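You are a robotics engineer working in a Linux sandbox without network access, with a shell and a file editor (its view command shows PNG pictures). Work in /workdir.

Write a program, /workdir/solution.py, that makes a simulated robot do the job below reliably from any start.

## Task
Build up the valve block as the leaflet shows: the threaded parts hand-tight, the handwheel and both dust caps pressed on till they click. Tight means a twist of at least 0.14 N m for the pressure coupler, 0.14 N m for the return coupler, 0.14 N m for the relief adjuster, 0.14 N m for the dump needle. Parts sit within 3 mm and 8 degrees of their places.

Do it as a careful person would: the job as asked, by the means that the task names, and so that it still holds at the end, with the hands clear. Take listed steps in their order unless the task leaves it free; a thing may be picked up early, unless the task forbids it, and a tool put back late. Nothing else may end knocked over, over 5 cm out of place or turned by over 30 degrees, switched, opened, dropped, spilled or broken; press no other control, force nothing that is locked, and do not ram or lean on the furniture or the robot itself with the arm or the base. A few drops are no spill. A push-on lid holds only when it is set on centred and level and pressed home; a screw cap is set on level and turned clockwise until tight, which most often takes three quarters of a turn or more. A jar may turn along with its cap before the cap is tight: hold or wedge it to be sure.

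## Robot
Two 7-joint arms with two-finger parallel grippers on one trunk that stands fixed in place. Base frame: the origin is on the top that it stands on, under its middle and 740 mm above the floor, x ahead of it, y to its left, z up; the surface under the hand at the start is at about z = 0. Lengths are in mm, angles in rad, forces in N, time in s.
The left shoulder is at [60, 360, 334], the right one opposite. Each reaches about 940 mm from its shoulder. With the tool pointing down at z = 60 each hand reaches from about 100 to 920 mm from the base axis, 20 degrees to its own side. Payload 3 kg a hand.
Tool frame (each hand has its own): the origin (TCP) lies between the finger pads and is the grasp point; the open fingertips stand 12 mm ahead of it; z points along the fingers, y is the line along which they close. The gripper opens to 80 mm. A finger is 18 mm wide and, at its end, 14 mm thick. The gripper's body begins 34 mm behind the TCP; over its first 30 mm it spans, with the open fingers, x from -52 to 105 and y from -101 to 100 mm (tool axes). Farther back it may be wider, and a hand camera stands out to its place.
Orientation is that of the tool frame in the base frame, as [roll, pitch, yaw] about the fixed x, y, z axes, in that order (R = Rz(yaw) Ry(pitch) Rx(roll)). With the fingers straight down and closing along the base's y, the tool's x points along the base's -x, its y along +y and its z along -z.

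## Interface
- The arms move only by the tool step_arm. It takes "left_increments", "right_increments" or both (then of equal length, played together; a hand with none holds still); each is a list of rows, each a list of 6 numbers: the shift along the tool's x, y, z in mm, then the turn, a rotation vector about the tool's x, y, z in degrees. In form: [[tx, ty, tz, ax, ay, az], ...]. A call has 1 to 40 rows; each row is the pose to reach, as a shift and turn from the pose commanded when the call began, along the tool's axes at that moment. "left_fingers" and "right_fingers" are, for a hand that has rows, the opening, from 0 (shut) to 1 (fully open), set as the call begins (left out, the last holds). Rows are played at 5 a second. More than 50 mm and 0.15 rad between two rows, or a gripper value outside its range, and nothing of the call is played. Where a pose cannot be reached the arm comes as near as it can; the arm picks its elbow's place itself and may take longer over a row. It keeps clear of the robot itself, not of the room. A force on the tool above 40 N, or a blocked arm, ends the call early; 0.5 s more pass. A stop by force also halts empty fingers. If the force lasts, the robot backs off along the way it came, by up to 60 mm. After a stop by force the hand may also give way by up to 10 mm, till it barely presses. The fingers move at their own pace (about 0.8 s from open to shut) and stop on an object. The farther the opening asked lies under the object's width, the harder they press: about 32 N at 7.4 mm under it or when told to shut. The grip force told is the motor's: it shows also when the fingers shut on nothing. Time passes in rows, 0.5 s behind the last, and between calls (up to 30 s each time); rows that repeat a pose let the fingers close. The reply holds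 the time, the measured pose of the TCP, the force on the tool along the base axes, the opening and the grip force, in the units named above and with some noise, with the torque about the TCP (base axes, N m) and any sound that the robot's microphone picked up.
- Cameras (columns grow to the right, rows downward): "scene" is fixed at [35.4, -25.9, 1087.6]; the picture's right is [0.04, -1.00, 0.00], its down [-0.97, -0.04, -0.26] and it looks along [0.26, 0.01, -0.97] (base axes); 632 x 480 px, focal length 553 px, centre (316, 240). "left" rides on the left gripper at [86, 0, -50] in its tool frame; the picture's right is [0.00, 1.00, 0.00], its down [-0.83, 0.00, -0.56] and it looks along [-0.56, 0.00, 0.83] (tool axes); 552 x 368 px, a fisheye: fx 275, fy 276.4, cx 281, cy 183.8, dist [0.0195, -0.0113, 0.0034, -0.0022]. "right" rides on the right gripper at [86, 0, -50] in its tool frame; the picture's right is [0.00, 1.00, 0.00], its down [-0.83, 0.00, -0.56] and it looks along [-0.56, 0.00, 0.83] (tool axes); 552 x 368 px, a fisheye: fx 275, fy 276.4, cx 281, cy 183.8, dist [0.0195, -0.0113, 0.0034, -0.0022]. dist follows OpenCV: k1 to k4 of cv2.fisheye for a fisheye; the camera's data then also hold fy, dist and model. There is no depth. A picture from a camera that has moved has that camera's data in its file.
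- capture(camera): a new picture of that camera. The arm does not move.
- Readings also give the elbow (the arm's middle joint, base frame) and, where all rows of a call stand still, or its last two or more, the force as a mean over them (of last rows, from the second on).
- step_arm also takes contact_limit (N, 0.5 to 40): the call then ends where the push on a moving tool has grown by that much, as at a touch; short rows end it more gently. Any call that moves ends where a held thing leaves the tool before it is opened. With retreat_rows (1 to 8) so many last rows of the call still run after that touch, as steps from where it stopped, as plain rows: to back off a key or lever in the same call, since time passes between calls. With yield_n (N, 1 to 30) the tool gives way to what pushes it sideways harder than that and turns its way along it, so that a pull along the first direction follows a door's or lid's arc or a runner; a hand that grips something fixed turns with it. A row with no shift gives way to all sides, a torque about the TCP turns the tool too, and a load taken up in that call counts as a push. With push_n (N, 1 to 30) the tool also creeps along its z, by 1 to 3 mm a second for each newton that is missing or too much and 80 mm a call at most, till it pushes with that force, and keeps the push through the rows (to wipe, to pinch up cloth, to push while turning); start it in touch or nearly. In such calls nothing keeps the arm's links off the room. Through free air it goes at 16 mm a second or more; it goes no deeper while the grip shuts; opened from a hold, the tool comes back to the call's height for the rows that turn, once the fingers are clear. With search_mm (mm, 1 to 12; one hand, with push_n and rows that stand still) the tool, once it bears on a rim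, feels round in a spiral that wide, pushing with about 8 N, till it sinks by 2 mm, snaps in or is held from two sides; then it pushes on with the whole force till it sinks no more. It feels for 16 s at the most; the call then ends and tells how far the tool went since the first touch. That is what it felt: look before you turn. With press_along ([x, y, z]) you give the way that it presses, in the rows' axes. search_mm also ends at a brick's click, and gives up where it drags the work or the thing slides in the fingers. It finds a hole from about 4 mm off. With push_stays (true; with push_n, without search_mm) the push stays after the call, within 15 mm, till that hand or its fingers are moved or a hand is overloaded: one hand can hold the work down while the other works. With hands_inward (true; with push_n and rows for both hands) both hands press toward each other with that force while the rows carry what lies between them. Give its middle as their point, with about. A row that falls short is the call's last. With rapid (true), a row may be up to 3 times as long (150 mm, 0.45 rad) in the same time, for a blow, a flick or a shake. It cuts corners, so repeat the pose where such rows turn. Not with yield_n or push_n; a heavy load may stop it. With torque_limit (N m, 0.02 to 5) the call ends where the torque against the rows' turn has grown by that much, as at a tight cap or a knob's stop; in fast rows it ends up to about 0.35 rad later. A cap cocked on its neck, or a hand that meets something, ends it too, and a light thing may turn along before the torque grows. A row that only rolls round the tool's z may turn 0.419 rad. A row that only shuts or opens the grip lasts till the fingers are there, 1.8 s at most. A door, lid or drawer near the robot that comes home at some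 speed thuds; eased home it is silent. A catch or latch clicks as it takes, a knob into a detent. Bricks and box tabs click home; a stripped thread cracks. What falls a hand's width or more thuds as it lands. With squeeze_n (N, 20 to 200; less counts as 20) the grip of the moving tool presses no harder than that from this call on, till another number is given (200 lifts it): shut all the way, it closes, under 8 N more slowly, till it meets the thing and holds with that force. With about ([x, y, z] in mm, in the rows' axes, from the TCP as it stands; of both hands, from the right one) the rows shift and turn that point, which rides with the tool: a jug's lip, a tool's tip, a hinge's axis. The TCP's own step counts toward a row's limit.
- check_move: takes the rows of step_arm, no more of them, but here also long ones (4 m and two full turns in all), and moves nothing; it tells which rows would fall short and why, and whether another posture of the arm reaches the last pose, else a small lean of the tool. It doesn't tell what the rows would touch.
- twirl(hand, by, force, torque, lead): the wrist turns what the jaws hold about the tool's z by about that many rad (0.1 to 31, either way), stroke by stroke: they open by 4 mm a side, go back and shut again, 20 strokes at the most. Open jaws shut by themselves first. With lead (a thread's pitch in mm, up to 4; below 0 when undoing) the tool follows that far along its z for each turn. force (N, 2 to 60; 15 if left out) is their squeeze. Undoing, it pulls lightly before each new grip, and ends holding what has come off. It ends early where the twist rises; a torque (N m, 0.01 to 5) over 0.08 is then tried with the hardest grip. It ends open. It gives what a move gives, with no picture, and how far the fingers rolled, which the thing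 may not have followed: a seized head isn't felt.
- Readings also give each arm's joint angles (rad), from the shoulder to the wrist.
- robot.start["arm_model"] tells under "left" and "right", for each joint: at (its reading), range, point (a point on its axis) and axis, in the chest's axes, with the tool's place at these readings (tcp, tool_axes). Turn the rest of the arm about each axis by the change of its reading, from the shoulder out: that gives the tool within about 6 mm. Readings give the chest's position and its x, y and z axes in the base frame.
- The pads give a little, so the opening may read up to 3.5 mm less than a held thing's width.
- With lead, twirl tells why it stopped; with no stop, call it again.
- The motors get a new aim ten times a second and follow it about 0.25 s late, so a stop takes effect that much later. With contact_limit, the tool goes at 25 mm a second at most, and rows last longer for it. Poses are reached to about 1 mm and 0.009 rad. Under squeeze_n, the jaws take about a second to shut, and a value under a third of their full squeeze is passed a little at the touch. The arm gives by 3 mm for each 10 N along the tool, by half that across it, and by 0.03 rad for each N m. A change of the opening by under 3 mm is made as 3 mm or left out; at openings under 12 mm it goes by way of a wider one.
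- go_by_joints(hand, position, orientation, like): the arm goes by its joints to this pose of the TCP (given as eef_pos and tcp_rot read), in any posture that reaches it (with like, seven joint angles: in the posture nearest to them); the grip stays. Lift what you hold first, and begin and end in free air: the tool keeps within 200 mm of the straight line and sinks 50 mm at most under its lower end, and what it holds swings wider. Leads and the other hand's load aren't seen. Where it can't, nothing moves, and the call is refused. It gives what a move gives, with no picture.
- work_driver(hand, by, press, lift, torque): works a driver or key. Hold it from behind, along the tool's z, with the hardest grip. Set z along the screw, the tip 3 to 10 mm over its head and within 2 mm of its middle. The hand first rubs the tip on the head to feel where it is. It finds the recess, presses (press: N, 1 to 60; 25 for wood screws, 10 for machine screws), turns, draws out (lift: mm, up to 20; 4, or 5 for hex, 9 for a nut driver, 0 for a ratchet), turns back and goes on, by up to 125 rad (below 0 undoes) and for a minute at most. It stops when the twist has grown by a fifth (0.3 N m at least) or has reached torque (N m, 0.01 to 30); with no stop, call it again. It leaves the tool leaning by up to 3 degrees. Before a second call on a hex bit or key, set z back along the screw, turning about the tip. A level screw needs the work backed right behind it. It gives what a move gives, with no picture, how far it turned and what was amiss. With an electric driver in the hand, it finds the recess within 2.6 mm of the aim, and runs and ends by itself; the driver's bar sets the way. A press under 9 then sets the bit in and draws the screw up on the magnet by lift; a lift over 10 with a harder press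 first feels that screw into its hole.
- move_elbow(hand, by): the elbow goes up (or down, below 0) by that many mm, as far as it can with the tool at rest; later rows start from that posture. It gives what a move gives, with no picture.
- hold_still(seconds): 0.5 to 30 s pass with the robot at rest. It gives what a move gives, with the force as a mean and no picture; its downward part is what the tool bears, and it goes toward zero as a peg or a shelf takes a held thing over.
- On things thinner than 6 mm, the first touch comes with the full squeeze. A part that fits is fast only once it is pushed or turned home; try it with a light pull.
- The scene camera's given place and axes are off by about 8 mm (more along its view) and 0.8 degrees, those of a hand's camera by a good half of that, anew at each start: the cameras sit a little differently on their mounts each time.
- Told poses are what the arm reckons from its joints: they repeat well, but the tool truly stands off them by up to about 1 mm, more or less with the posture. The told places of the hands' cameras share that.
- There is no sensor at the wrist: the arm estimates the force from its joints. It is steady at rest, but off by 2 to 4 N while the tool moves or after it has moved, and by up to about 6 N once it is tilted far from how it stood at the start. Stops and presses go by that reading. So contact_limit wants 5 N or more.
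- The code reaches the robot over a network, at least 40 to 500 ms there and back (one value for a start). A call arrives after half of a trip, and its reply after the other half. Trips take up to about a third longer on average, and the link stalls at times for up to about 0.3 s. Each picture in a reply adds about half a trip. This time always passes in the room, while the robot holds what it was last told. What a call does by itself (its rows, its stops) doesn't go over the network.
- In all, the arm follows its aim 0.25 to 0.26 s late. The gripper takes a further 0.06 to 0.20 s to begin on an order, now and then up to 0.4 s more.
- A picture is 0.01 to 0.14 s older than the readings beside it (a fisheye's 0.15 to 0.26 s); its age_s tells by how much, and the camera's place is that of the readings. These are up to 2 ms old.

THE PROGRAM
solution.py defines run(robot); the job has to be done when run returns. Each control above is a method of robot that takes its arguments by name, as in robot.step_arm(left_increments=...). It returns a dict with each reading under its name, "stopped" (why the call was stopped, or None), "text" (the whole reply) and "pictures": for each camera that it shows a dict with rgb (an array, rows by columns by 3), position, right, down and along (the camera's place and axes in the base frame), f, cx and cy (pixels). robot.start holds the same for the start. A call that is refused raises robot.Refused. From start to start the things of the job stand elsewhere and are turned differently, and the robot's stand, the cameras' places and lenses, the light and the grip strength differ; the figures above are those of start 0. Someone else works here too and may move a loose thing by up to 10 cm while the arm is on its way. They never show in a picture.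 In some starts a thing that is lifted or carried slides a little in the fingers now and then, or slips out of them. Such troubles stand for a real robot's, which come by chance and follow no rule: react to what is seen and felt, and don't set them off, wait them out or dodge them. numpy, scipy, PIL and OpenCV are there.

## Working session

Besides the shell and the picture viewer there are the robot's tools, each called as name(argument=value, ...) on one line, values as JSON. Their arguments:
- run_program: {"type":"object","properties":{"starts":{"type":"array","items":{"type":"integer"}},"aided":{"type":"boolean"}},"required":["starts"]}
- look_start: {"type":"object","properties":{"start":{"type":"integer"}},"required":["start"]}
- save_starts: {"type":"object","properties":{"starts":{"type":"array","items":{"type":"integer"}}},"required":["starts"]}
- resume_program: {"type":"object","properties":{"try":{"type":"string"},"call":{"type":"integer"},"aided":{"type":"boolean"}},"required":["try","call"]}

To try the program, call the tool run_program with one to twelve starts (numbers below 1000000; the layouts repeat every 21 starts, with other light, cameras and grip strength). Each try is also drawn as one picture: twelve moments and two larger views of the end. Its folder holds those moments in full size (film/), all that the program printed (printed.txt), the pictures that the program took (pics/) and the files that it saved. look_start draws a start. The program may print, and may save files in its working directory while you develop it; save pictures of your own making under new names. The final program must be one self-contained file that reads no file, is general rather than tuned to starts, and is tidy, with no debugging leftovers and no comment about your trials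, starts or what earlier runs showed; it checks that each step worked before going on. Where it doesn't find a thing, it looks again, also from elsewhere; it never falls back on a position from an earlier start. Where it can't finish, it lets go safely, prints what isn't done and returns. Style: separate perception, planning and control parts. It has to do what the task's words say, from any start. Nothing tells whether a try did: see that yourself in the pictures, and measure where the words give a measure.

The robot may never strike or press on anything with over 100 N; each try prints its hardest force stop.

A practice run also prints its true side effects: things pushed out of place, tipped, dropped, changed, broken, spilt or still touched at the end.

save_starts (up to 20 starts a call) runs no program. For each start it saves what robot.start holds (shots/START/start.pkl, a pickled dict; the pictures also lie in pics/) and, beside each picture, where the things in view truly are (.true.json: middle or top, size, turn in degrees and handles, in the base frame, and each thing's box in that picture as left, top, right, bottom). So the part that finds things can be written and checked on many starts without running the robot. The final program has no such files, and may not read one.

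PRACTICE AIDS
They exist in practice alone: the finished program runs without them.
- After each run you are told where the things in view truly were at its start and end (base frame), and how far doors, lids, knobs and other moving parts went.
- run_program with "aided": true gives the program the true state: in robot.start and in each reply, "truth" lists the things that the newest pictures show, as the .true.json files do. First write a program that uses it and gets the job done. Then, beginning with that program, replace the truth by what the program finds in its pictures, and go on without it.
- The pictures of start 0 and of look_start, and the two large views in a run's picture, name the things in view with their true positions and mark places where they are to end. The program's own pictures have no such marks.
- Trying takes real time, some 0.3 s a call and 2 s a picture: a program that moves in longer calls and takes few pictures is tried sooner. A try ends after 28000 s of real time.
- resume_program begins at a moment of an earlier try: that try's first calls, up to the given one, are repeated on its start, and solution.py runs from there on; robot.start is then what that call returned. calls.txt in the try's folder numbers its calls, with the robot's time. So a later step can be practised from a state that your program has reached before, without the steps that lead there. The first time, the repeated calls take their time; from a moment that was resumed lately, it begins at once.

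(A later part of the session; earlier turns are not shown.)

```bash
cd /workdir && cat src/50_rig.py src/60_look.py src/70_work.py src/80_job.py dev/w1.py m1.py
```

```text
# ======================================================================================
# Control: the robot's moves and readings
# ======================================================================================

class Slipped(Trouble):
    """The part that was held has left the fingers."""


class Refusal(Trouble):
    """The robot would not do as it was told, and has not moved."""


class Rig:
    """The robot's controls, in terms of poses in the base frame."""

    def __init__(self, robot):
        self.robot, self.reply, self.sounds = robot, robot.start, ""
        self.chains = {hand: Chain(hand, robot.start) for hand in HANDS}
        self.mounts = {hand: CAMERA for hand in HANDS}
        self.refused = {hand: [] for hand in HANDS}
        self.mast = mast_solids()
        self.feet = [solid for hand in HANDS for solid in foot_solids(self.chains[hand].shoulder)]

    def outline(self):
        """The parts of the robot that never move out of a camera's way."""
        return self.mast + self.feet + [cylinder(level(*chain.shoulder[:2]), 65, 140, 400) for chain in self.chains.values()]

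    def pose(self, hand):
        return Pose(np.array(self.reply[f"{hand}_eef_pos"], float),
                    Rotation.from_euler("xyz", self.reply[f"{hand}_tcp_rot"]).as_matrix())

    def posture(self, hand):
        return np.array(self.reply[f"{hand}_joint angles"], float)

    def width(self, hand):
        return self.reply[f"{hand}_width"]

    def order(self, control, **arguments):
        """Give one order. Returns why it was stopped, or an empty text."""
        try:
            self.reply = getattr(self.robot, control)(**arguments)
        except self.robot.Refused as refusal:
            raise Refusal(f"the robot refused: {refusal}") from None
        self.sounds += str(self.reply.get("heard", ""))
        stop = self.reply["stopped"] or ""
        if "left the tool" in stop:
            raise Slipped("the part slipped out of the fingers")
        return stop

    def travel(self, hand, space, posture):
        """Go to a posture by the joints, round whatever is in the way."""
        trouble = Trouble("found no clear way for the arm")
        for margin, stride in ((15, 1.6), (15, 0.6), (25, 0.6), (6, 0.6)):
            route = space.route(self.posture(hand), posture, margin)
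            try:
                for waypoint in route or ():
                    self._stride(hand, waypoint, stride)
                if route:
                    return
            except Refusal as refusal:
                trouble = refusal
        self.refused[hand].append(posture)
        raise trouble

    def _stride(self, hand, goal, stride):
        postures = np.linspace(self.posture(hand), goal, int(np.abs(goal - self.posture(hand)).max() / stride) + 2)
        for before, posture in zip(postures, postures[1:]):
            stop = self._by_joints(hand, posture)
            if stop:
                self.refused[hand].append(goal)
                self._by_joints(hand, before)
                raise Trouble(stop)

    def _by_joints(self, hand, posture):
        tool = self.chains[hand].tool(posture)
        return self.order("go_by_joints", hand=hand, position=tool.p.tolist(), like=posture.tolist(),
                          orientation=Rotation.from_matrix(tool.R).as_euler("xyz").tolist())

    def glide(self, hand, goal, pace=15.0, opening=None, **options):
        """Move the tool straight to a pose, by `pace` mm a row. Returns why it stopped short, if it did."""
        move = self.pose(hand).inverse() @ goal
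        whole = np.r_[move.p, Rotation.from_matrix(move.R).as_rotvec(degrees=True)]
        count = 1 + int(max(np.linalg.norm(whole[:3]) / pace, np.linalg.norm(whole[3:5]) / 6, abs(whole[5]) / 8))
        return self._rows(hand, np.outer(np.linspace(0, 1, min(count, 40) + 1)[1:], whole), opening, **options)

    def fingers(self, hand, opening):
        """Open or shut the fingers, with the tool at rest."""
        self._rows(hand, np.zeros((1, 6)), opening)

    def _rows(self, hand, rows, opening, **options):
        if opening is not None:
            options[f"{hand}_fingers"] = float(np.clip(opening / 80, 0, 1))
        return self.order("step_arm", **{f"{hand}_increments": rows.tolist()}, **options)

    def view(self, hand):
        self.order("hold_still", seconds=0.5)
        picture = self.robot.capture(camera=hand)["pictures"][hand]
        return View(hand, picture, self.pose(hand), self.mounts[hand], self.width(hand))


class Arms:
    """Brings a hand to its work and back; the other arm is parked meanwhile."""

    def __init__(self, rig, plan):
        self.rig, self.plan = rig, plan

    def rise(self, height):
        for hand in HANDS:
            tool = self.rig.pose(hand)
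            if tool.p[2] < height:
                self.rig.glide(hand, tool.shifted((height - tool.p[2]) * UP), 25)

    def park(self, hand):
        if np.abs(self.rig.posture(hand) - PARKED).max() > 0.3:
            self.rig.travel(hand, self.plan.airspace(hand, 80, None, self.rig.posture(other(hand))), PARKED)

    def go(self, reach, held=None):
        self.park(other(reach.hand))
        self.rig.travel(reach.hand, self.plan.airspace(reach.hand, self.rig.width(reach.hand), held), reach.posture)

    @contextmanager
    def at(self, reach, held=None):
        """The hand hovers over its work, and comes back there however the work ends."""
        self.go(reach, held)
        try:
            yield
        finally:
            self.rig.glide(reach.hand, reach.hover, 10)


# ======================================================================================
# Control: looking round
# ======================================================================================

class Lookout:
    """Takes the cameras to where they are needed, and keeps what is known of the bench up to date."""

    def __init__(self, arms):
        self.arms, self.rig, self.plan, self.bench = arms, arms.rig, arms.plan, arms.plan.bench
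        self.trail = []                      # where parts were last seen or held before they went missing

    def watch(self, points, distance, times, most, hands=HANDS):
        """Views of these points; from farther off where the arms cannot get so near."""
        views = []
        for factor in (1, 1.4, 1.9):
            for reach in self.plan.viewpoints(points, factor * distance, times, most, hands):
                try:
                    self.arms.go(reach)
                except Trouble:
                    continue
                if self.rig.width(reach.hand) < 75:
                    self.rig.fingers(reach.hand, 80)
                views.append(self.rig.view(reach.hand))
            if len(views) >= 2:
                break
        return views

    def clues(self, views):
        return [Clues(view, self.bench, self.rig.outline()) for view in views]

    def find_fixtures(self):
        """Finds the block and the leaflet, and calibrates the cameras on the block and the boards."""
        bench, views = self.bench, []
        for _ in range(3):
            bench.leaflet = None
            views += self.watch(grid(range(150, 701, 50), range(-500, 501, 50), (40,)), 520, 2, 4)
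            bench.block = find_block(views)
            if bench.block:
                calibrate(views, bench, self.rig.mounts)
                bench.leaflet = find_leaflet(views, bench.block)
            if bench.leaflet:
                holes = np.array([hole.pose.p + 2 * UP for hole in bench.holes()])
                close = [view for hand in HANDS for view in self.watch(holes, 180, 3, 7, [hand])]
                if calibrate(views + close, bench, self.rig.mounts) > 0.7:
                    bench.leaflet = find_leaflet(views + close, bench.block) or bench.leaflet
                    return close
        raise Trouble("cannot find the valve block and its leaflet")

    def places(self, low, high, spacing):
        """Points just over the bench, between these corners, where a part could be."""
        first, last = self.bench.block.p + WORK_AREA
        low, high = np.maximum(low, first), np.minimum(high, last)
        points = grid(*(np.arange(a + (b - a) % spacing / 2, b, spacing) for a, b in zip(low[:2], high[:2])), (0,))
        points[:, 2] = self.bench.floor(points) + 12
        return points[distance_to(self.rig.outline() + self.bench.stand(), points) > 10]

    def survey(self, views=()):
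        """Finds all loose parts afresh."""
        low, high = self.bench.block.p + WORK_AREA
        clues = self.clues([*views, *self.watch(self.places(low, high, 40), 270, 2, 20)])
        self.bench.loose.clear()
        review(clues, self.bench)
        discover(clues, self.bench, low, high)

    def search(self, kind):
        """Looks for a missing part: round where it was last, then everywhere."""
        for spot, radius in [(spot, 120) for spot in self.trail[:-3:-1]] + [(spot, 240) for spot in self.trail[-1:]]:
            clues = self.clues(self.watch(self.places(spot - radius, spot + radius, 30), 230, 3, radius // 24))
            review(clues, self.bench)
            discover(clues, self.bench, spot - radius, spot + radius)
            if any(item.kind is kind for item in self.bench.loose):
                return
        self.survey()

    def inspect(self, item):
        """Looks at a loose part from close by. Returns it as it is seen there, or None, and the clues."""
        points = self.places(item.centre - 45, item.centre + 45, 30)
        top = item.centre + (1 + (item.kind.radius if item.lies else item.kind.height / 2)) * UP
        clues = self.clues(self.watch(np.r_[points, [top] * 5], 160, 2, 2))
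        self.bench.loose.remove(item)
        review(clues, self.bench)
        unclaimed = deepcopy(clues)
        discover(clues, self.bench, item.centre - 30, item.centre + 30)
        there = [seen for seen in self.bench.loose if seen.kind is item.kind and np.linalg.norm(seen.centre - item.centre) < 25]
        return (there[-1] if there else None), unclaimed

    def locate(self, kind):
        """A loose part of this kind, just seen from close by, and the clues that show it."""
        for _ in range(6):
            known = [item for item in self.bench.loose if item.kind is kind]
            if not known:
                self.search(kind)
                continue
            best = max(known, key=lambda item: item.match)
            item, clues = self.inspect(best)
            if item:
                return item, clues
            self.trail.append(best.centre)
        raise Trouble(f"cannot find the {kind.name}")

    def glance(self, hand, without=None):
        """The clues of one view from where the hand is, less those of the other known parts."""
        clue, = self.clues([self.rig.view(hand)])
        for item in self.bench.loose + self.bench.fitted:
            if item is not without:
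                clue.claim(item)
        return clue

    def seated(self, step, height):
        """The step's part as it is seen at its port, about this high."""
        item = Item(step.kind, self.bench.seat(step, height))
        top = item.pose.apply((0, 0, step.kind.height + 1))
        clues = self.clues(self.watch(top + grid((-15, 15), (-15, 15), (0,)), 150, 2, 2))
        for known in self.bench.fitted:
            if np.linalg.norm(known.centre[:2] - top[:2]) > 10:
                claim(clues, known)
        return fit_part(clues, item, SLIDE + LIFT, ((1.5, 3), (0.6, 1), (0.3, 1)))


# ======================================================================================
# Control: handling the parts
# ======================================================================================

@dataclass
class Load:
    """A part between a hand's fingers, with its pose in the tool frame."""
    hand: str
    part: Item
    width: float


class Fitter:
    """Picks parts up, sets them in or down, screws them tight and presses them home."""

    def __init__(self, lookout):
        self.lookout, self.arms, self.rig = lookout, lookout.arms, lookout.rig
        self.plan, self.bench = lookout.plan, lookout.bench
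        self.load = None

    def pick(self, item, clues, transfer):
        grasp, reach, rig = transfer.grasp, transfer.pick, self.rig
        hand, way = reach.hand, reach.hover.p - reach.goal.p
        with self.arms.at(reach):
            top = item.centre[2] + (item.kind.radius if item.lies else item.kind.height / 2)
            above = way * min(1, (top + 10 - lowest(reach.goal, FINGER_SPHERES)) / way[2])
            rig.glide(hand, reach.goal.shifted(above), opening=grasp.opening)
            clue = self.lookout.glance(hand, item)
            seen = refit([clue], item)
            if seen.match < 0 or (seen.match > CLEAR_MATCH and np.linalg.norm(seen.centre - item.centre) > 3.5):
                self.bench.loose.remove(item)
                self.lookout.trail.append(item.centre)
                raise Trouble(f"the {item.kind.name} is no longer where it was")
            goal = refit(clues + [clue], item).pose @ item.pose.inverse() @ reach.goal
            rig.glide(hand, goal.shifted(above))
            if rig.glide(hand, goal, 5, contact_limit=8):
                raise Trouble(f"the hand met something on its way down to the {item.kind.name}")
            miss = rig.pose(hand).inverse() @ goal
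            rig.fingers(hand, 0)
            if not -3.5 < rig.width(hand) - grasp.width < 0.16 * grasp.width + 1:
                rig.fingers(hand, grasp.opening)
                raise Trouble(f"the fingers did not close on the {item.kind.name} as they should")
            self.bench.loose.remove(item)
            self.lookout.trail.append(item.centre)
            self.load = Load(hand, Item(item.kind, miss @ reach.goal.inverse() @ grasp.part.pose), rig.width(hand))

    def _placing(self, targets):
        reach = self.plan.placing(self.load.hand, self.load.part, self.load.width, targets)
        if reach is None:
            raise Trouble(f"found no way to set the {self.load.part.kind.name} in place")
        return reach

    def _check_load(self):
        """Sees how the part sits in the fingers now. Returns the view."""
        load = self.load
        clue, tool = self.lookout.glance(load.hand), self.rig.pose(load.hand)
        if abs(self.rig.width(load.hand) - load.width) > 4:
            raise Slipped("the part has left its place between the fingers")
        seen = fit_held(clue, Item(load.part.kind, tool @ load.part.pose), tool)
        load.part = Item(seen.kind, tool.inverse() @ seen.pose)
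        return clue.view

    def _release(self):
        load, self.load = self.load, None
        self.rig.fingers(load.hand, load.width + RELEASE_GAP)
        return Item(load.part.kind, self.rig.pose(load.hand) @ load.part.pose)

    def set_down(self, targets):
        reach = self._placing(targets)
        with self.arms.at(reach, self.load.part):
            self.rig.glide(reach.hand, reach.goal.shifted(15 * UP))
            self.rig.glide(reach.hand, reach.goal.shifted(-1.0 * UP), 1.5, contact_limit=6)
            self.bench.loose.append(self._release())

    def insert(self, step):
        """Sets the held part in or on its port, and lets go."""
        reach, rig, load = self._placing(self.plan.seat_targets(step)), self.rig, self.load
        hand, foot = reach.hand, reach.goal @ load.part.pose
        above = (self.bench.mouth(step) + 8 - foot.p[2]) * UP
        with self.arms.at(reach, load.part):
            rig.glide(hand, reach.goal.shifted(above), 10)
            for aside in PROBES:
                drift = block_drift(self._check_load(), self.bench)
                goal = aligned(reach.goal, load.part, foot.p + drift + reach.goal.R[:, 0] * aside * (1, 1, 0))
                rig.glide(hand, goal.shifted(above))
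                rig.glide(hand, goal, 1.5, contact_limit=7)
                short = rig.pose(hand).p[2] - goal.p[2]
                if short < 2.2:
                    self._release()
                    return
                rig.glide(hand, goal.shifted(above), 5)
            raise Trouble(f"the {step} does not go in")

    def screw(self, step, item):
        """Turns a threaded part clockwise, stroke by stroke, till it is tight."""
        reach, stroke, opening = self.plan.turning(step, item)
        hand, rig, turned = reach.hand, self.rig, 0.0
        start, free_turns = Pose(reach.goal.p, reach.hover.R), (step.entry - step.home) / THREAD_PITCH
        with self.arms.at(reach):
            while turned < 2 * np.pi * (free_turns + 3):
                left = max(0.0, free_turns - turned / (2 * np.pi)) * THREAD_PITCH
                rig.glide(hand, start.shifted(left * UP), 8, opening)
                stop = rig.order("twirl", hand=hand, by=np.radians(stroke), force=25, torque=TIGHT, lead=THREAD_PITCH)
                turned += np.radians(stroke)
                if "rose to the torque" in stop:
                    return
        raise Trouble(f"the {step} does not get tight")

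    def press(self, step, item):
        """Presses a part home with the shut fingers, till it clicks."""
        reach = self.plan.pressing(step, item)
        with self.arms.at(reach):
            self.rig.glide(reach.hand, reach.goal.shifted(6 * UP), opening=0)
            self.rig.glide(reach.hand, reach.goal.shifted(-14 * UP), 0.5, contact_limit=PRESS_FORCE)
        if "snap" not in self.rig.sounds:
            raise Trouble(f"the {step} did not click")


# ======================================================================================
# The job
# ======================================================================================

class Job:
    """The leaflet's steps in their order, each checked and tried anew where it went wrong."""

    def __init__(self, robot):
        self.rig, self.bench = Rig(robot), Bench()
        self.plan = Planner(self.rig, self.bench)
        self.arms = Arms(self.rig, self.plan)
        self.lookout = Lookout(self.arms)
        self.fitter = Fitter(self.lookout)
        self.done = []

    def build(self):
        self.arms.rise(350)
        self.lookout.survey(self.lookout.find_fixtures())
        for step in STEPS:
            self.persist(self.bring, step)
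            if step.fastening != "none":
                self.persist(self.fasten, step)
            self.done.append(step)

    def persist(self, action, step):
        for _ in range(ATTEMPTS):
            try:
                return action(step)
            except Trouble as trouble:
                print(f"{step}: {trouble}")
                self.empty_hand(isinstance(trouble, Slipped))
        raise Trouble(f"gave up on the {step}")

    def empty_hand(self, slipped):
        """Sets down what is still held."""
        load = self.fitter.load
        if load and not slipped:
            held = Item(load.part.kind, self.rig.pose(load.hand) @ load.part.pose)
            try:
                self.fitter.set_down(self.plan.free_targets(held.kind, held.lies * (90 + held.kind.lean), held.centre))
            except Slipped:
                pass
        if self.fitter.load:
            self.lookout.trail.append(self.rig.pose(load.hand).p)
            self.fitter.load = None
            self.rig.fingers(load.hand, 80)

    def bring(self, step):
        """Fetches the step's part and sets it at its port, by way of another place if it lies awkwardly."""
        for _ in range(4):
            item, clues = self.lookout.locate(step.kind)
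            direct = self.plan.transfer(item, self.plan.seat_targets(step))
            transfer = direct or self.plan.restaging(item)
            if not transfer:
                raise Trouble(f"found no way to take the {item.kind.name}")
            self.fitter.pick(item, clues, transfer)
            if direct:
                self.rig.sounds = ""
                self.fitter.insert(step)
                height = step.home if step.fastening == "none" else step.entry
                self.bench.fitted.append(Item(step.kind, self.bench.seat(step, height)))
                self.lookout.seated(step, height)
                return
            self.fitter.set_down(transfer.targets)
        raise Trouble(f"cannot get a fitting grip on the {step.kind.name}")

    def fasten(self, step):
        item = self.bench.fitted[-1]
        (self.fitter.screw if step.fastening == "screw" else self.fitter.press)(step, item)
        item.pose = self.bench.seat(step, step.home)
        self.lookout.seated(step, step.home)

    def finish(self):
        for hand in HANDS:
            self.arms.park(hand)


def run(robot):
    job = Job(robot)
    try:
        job.build()
    except Trouble as trouble:
        print(f"Stopped: {trouble}.")
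    job.finish()
    left = [str(step) for step in STEPS if step not in job.done]
    print("Not done: " + ", ".join(left) + "." if left else "The valve block is built up.")


# ---- dev logging wrapper ----
import pickle,time,traceback,resource,builtins
np.set_printoptions(precision=1,suppress=True,linewidth=200)
BYNAME={k.name:k for k in KINDS}
LOGF=open('log.txt','w'); META=[]; G={'calls':0,'tag':'','truth':[]}
def log(*a): builtins.print('%7.1f #%d'%(G['rig'].reply['clock'],G['calls']),*a,file=LOGF,flush=True)
def print(*a): builtins.print('%.0f #%d'%(G['rig'].reply['clock'],G['calls']),*a); log('PRINT',*a)
def near_truth(item):
    T=[t for t in G['truth'] or [] if t['name']==item.kind.name]
    return min(T,key=lambda t:np.linalg.norm(item.centre-t['centre'])) if T else None
def desc(i,R=np.eye(3)):
    if i is None: return 'None'
    t=near_truth(i); s=f"{i.kind.name} c{i.centre} tilt{i.tilt:.1f} m{i.match:.2f} s{i.support:.0f}"
    return s+(f" ERR{(i.centre-t['centre'])@R} ttilt{t.get('tilt')}" if t else '')
def wrap(cls,name,after=None,before=None):
    f=getattr(cls,name)
    def g(self,*a,**k):
        old=G['tag']; G['tag']=old+'/'+name; b=before(self,*a,**k) if before else None
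        try: r=f(self,*a,**k)
        finally: G['tag']=old
        if after: after(self,r,b,*a,**k)
        return r
    setattr(cls,name,g)
_order=Rig.order
def order(self,control,**k):
    G['rig']=self; G['calls']+=1; h=k.get('hand') or ('left' if 'left_increments' in k else 'right')
    try: s=_order(self,control,**k)
    except Trouble as e:
        G['calls']-=isinstance(e,Refusal); log('  !!',control,h,e,self.pose(h).p,self.posture(h).round(2).tolist(),np.round(k.get('like',0),2).tolist()); raise
    r=self.reply
    if control!='hold_still' and (control!='go_by_joints' or s or r.get('heard')):
        T=self.pose(h); log('   ',control,h,T.p,'yaw%.0f'%np.degrees(np.arctan2(T.R[1,0],T.R[0,0])),'w',self.width(h),'F',r[h+'_contact_force'],'M',r[h+'_moment'],{x:r[x] for x in r if x in('heard','fingers rolled','strokes')} or '',s,'OUT OF REACH' if 'out of reach' in r['text'] else '')
    return s
Rig.order=order
def view(self,hand):
    self.order("hold_still",seconds=0.5); r=self.robot.capture(camera=hand); G['calls']+=1; G['truth']=r.get('truth')
    v=View(hand,r['pictures'][hand],self.pose(hand),self.mounts[hand],self.width(hand)); B=G['job'].bench; ld=G['job'].fitter.load
    P=lambda p:p and (p.p,p.R); I=lambda i:(i.kind.name,P(i.pose))
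    META.append(dict(call=G['calls'],hand=hand,tag=G['tag'],tool=P(v.tool),mount=P(self.mounts[hand]),width=self.width(hand),truth=G['truth'],block=P(B.block),leaflet=P(B.leaflet),loose=[I(i) for i in B.loose],fitted=[I(i) for i in B.fitted],load=ld and I(ld.part),step=G.get('step')))
    return v
Rig.view=view
wrap(Lookout,'find_fixtures',lambda s,r,b:log('block',s.bench.block.p,'leaflet',s.bench.leaflet.p))
wrap(Lookout,'survey',lambda s,r,b,*a:log('survey missing',[k.name for k in s.bench.missing()],[(i.kind.name,i.centre.round().tolist(),round(i.tilt),round(float(i.match),2)) for i in s.bench.loose]))
wrap(Lookout,'search',lambda s,r,b,k:log('searched',k.name,[desc(i) for i in s.bench.loose if i.kind is k]))
wrap(Lookout,'inspect',lambda s,r,b,i:log('inspect',desc(r[0])))
wrap(Lookout,'seated',lambda s,r,b,st,h:log('seated',st,h,'foot',s.bench.seat(st,0).inverse().apply(r.pose.p),desc(r)))
def _pick(s,item,clues,t): log('pick',t.pick.hand,'pitch %.0f'%angle_between(t.pick.goal.z,-UP),'w%.1f o%.1f cost %.1f %.1f'%(t.grasp.width,t.grasp.opening,t.grasp.cost,t.pick.cost),'cpu %.0f'%time.process_time())
wrap(Fitter,'pick',None,_pick)
def _load(s,r,b):
    T=s.rig.pose(s.load.hand); now=Item(s.load.part.kind,T@s.load.part.pose); was=Item(b.kind,T@b.pose)
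    log('held moved',(now.centre-was.centre)@T.R,'%.1f deg'%angle_between(now.pose.z,was.pose.z),'| now',desc(now,T.R),'| was',desc(was,T.R).split(' s0')[-1],'drift',block_drift(r,s.bench))
wrap(Fitter,'_check_load',_load,lambda s:s.load.part)
for n in ('insert','set_down','screw','press'): wrap(Fitter,n,None,lambda s,*a,n=n:log(n))
def _step(s,st): G['step']=STEPS.index(st); log('=====',st)
wrap(Job,'bring',None,_step); wrap(Job,'fasten',None,_step)
_init=Job.__init__
def init(self,robot): _init(self,robot); G['job']=self; G['rig']=self.rig
Job.__init__=init
_run=run
def run(robot):
    try: _run(robot)
    finally:
        pickle.dump(META,open('meta.pkl','wb')); print('cpu %.0f mem %d'%(time.process_time(),resource.getrusage(0).ru_maxrss/1000))
from p8 import *
def metas(d):
    M=pickle.load(open(d+'/meta.pkl','rb')); F=sorted([f for f in glob.glob(d+'/pics/*.json') if not os.path.basename(f).startswith('000')],key=lambda f:int(os.path.basename(f).split('_')[0]))
    F=[f for f in F if 'scene' not in f and 'true' not in f]
    if len(F)!=len(M): print('pics',len(F),len(M))
    for m,f in zip(M,F): m['file']=f[:-5]
    return M[:len(F)]
def mview(d,m):
    f=m['file']; pic=json.load(open(f+'.json')); pic['rgb']=cv2.imread(f+'.png')[...,::-1].copy()
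    v=View(m['hand'],pic,Pose(*m['tool']),Pose(*m['mount']),m['width']); v.raw=pic['rgb']; v.truth=m['truth']; return v
def mitem(x): return Item(BYNAME[x[0]],Pose(*x[1]))
def mbench(m): return Bench(Pose(*m['block']),Pose(*m['leaflet']),[mitem(x) for x in m['loose']],[mitem(x) for x in m['fitted']])
def viz(c):
    H,W=c.view.open.shape; l=c.layers.reshape(-1,H,W).astype(float)
    g=lambda i: np.clip(l[i]-128,0,127)*2
    a=np.dstack([np.maximum(g(0),g(7)),np.maximum.reduce([g(0),g(4),g(8),g(3)/2]),np.maximum.reduce([g(0),g(6),g(4),g(8)])]).astype(np.uint8)
    e=np.uint8(np.clip(2*np.hypot(l[9]-128,l[10]-128),0,255))
    return [c.view.raw[...,::-1],a,cv2.cvtColor(e,8)]
import p8; p8.viz=viz
if __name__=='__main__':
  ims=[]
  for d in ('runs/017_start0','runs/017_start3'):
    last=None
    for m in metas(d):
        if m['load'] and m['step']!=last:
            last=m['step']; v=mview(d,m); B=mbench(m); c=Clues(v,B,RIG.outline()); it=mitem(m['load']); it.pose=v.tool@it.pose
            for o in B.loose+B.fitted: c.claim(o)
            ims.append(panel(c,it,400,30))
  sheet(ims[:4],4)
```

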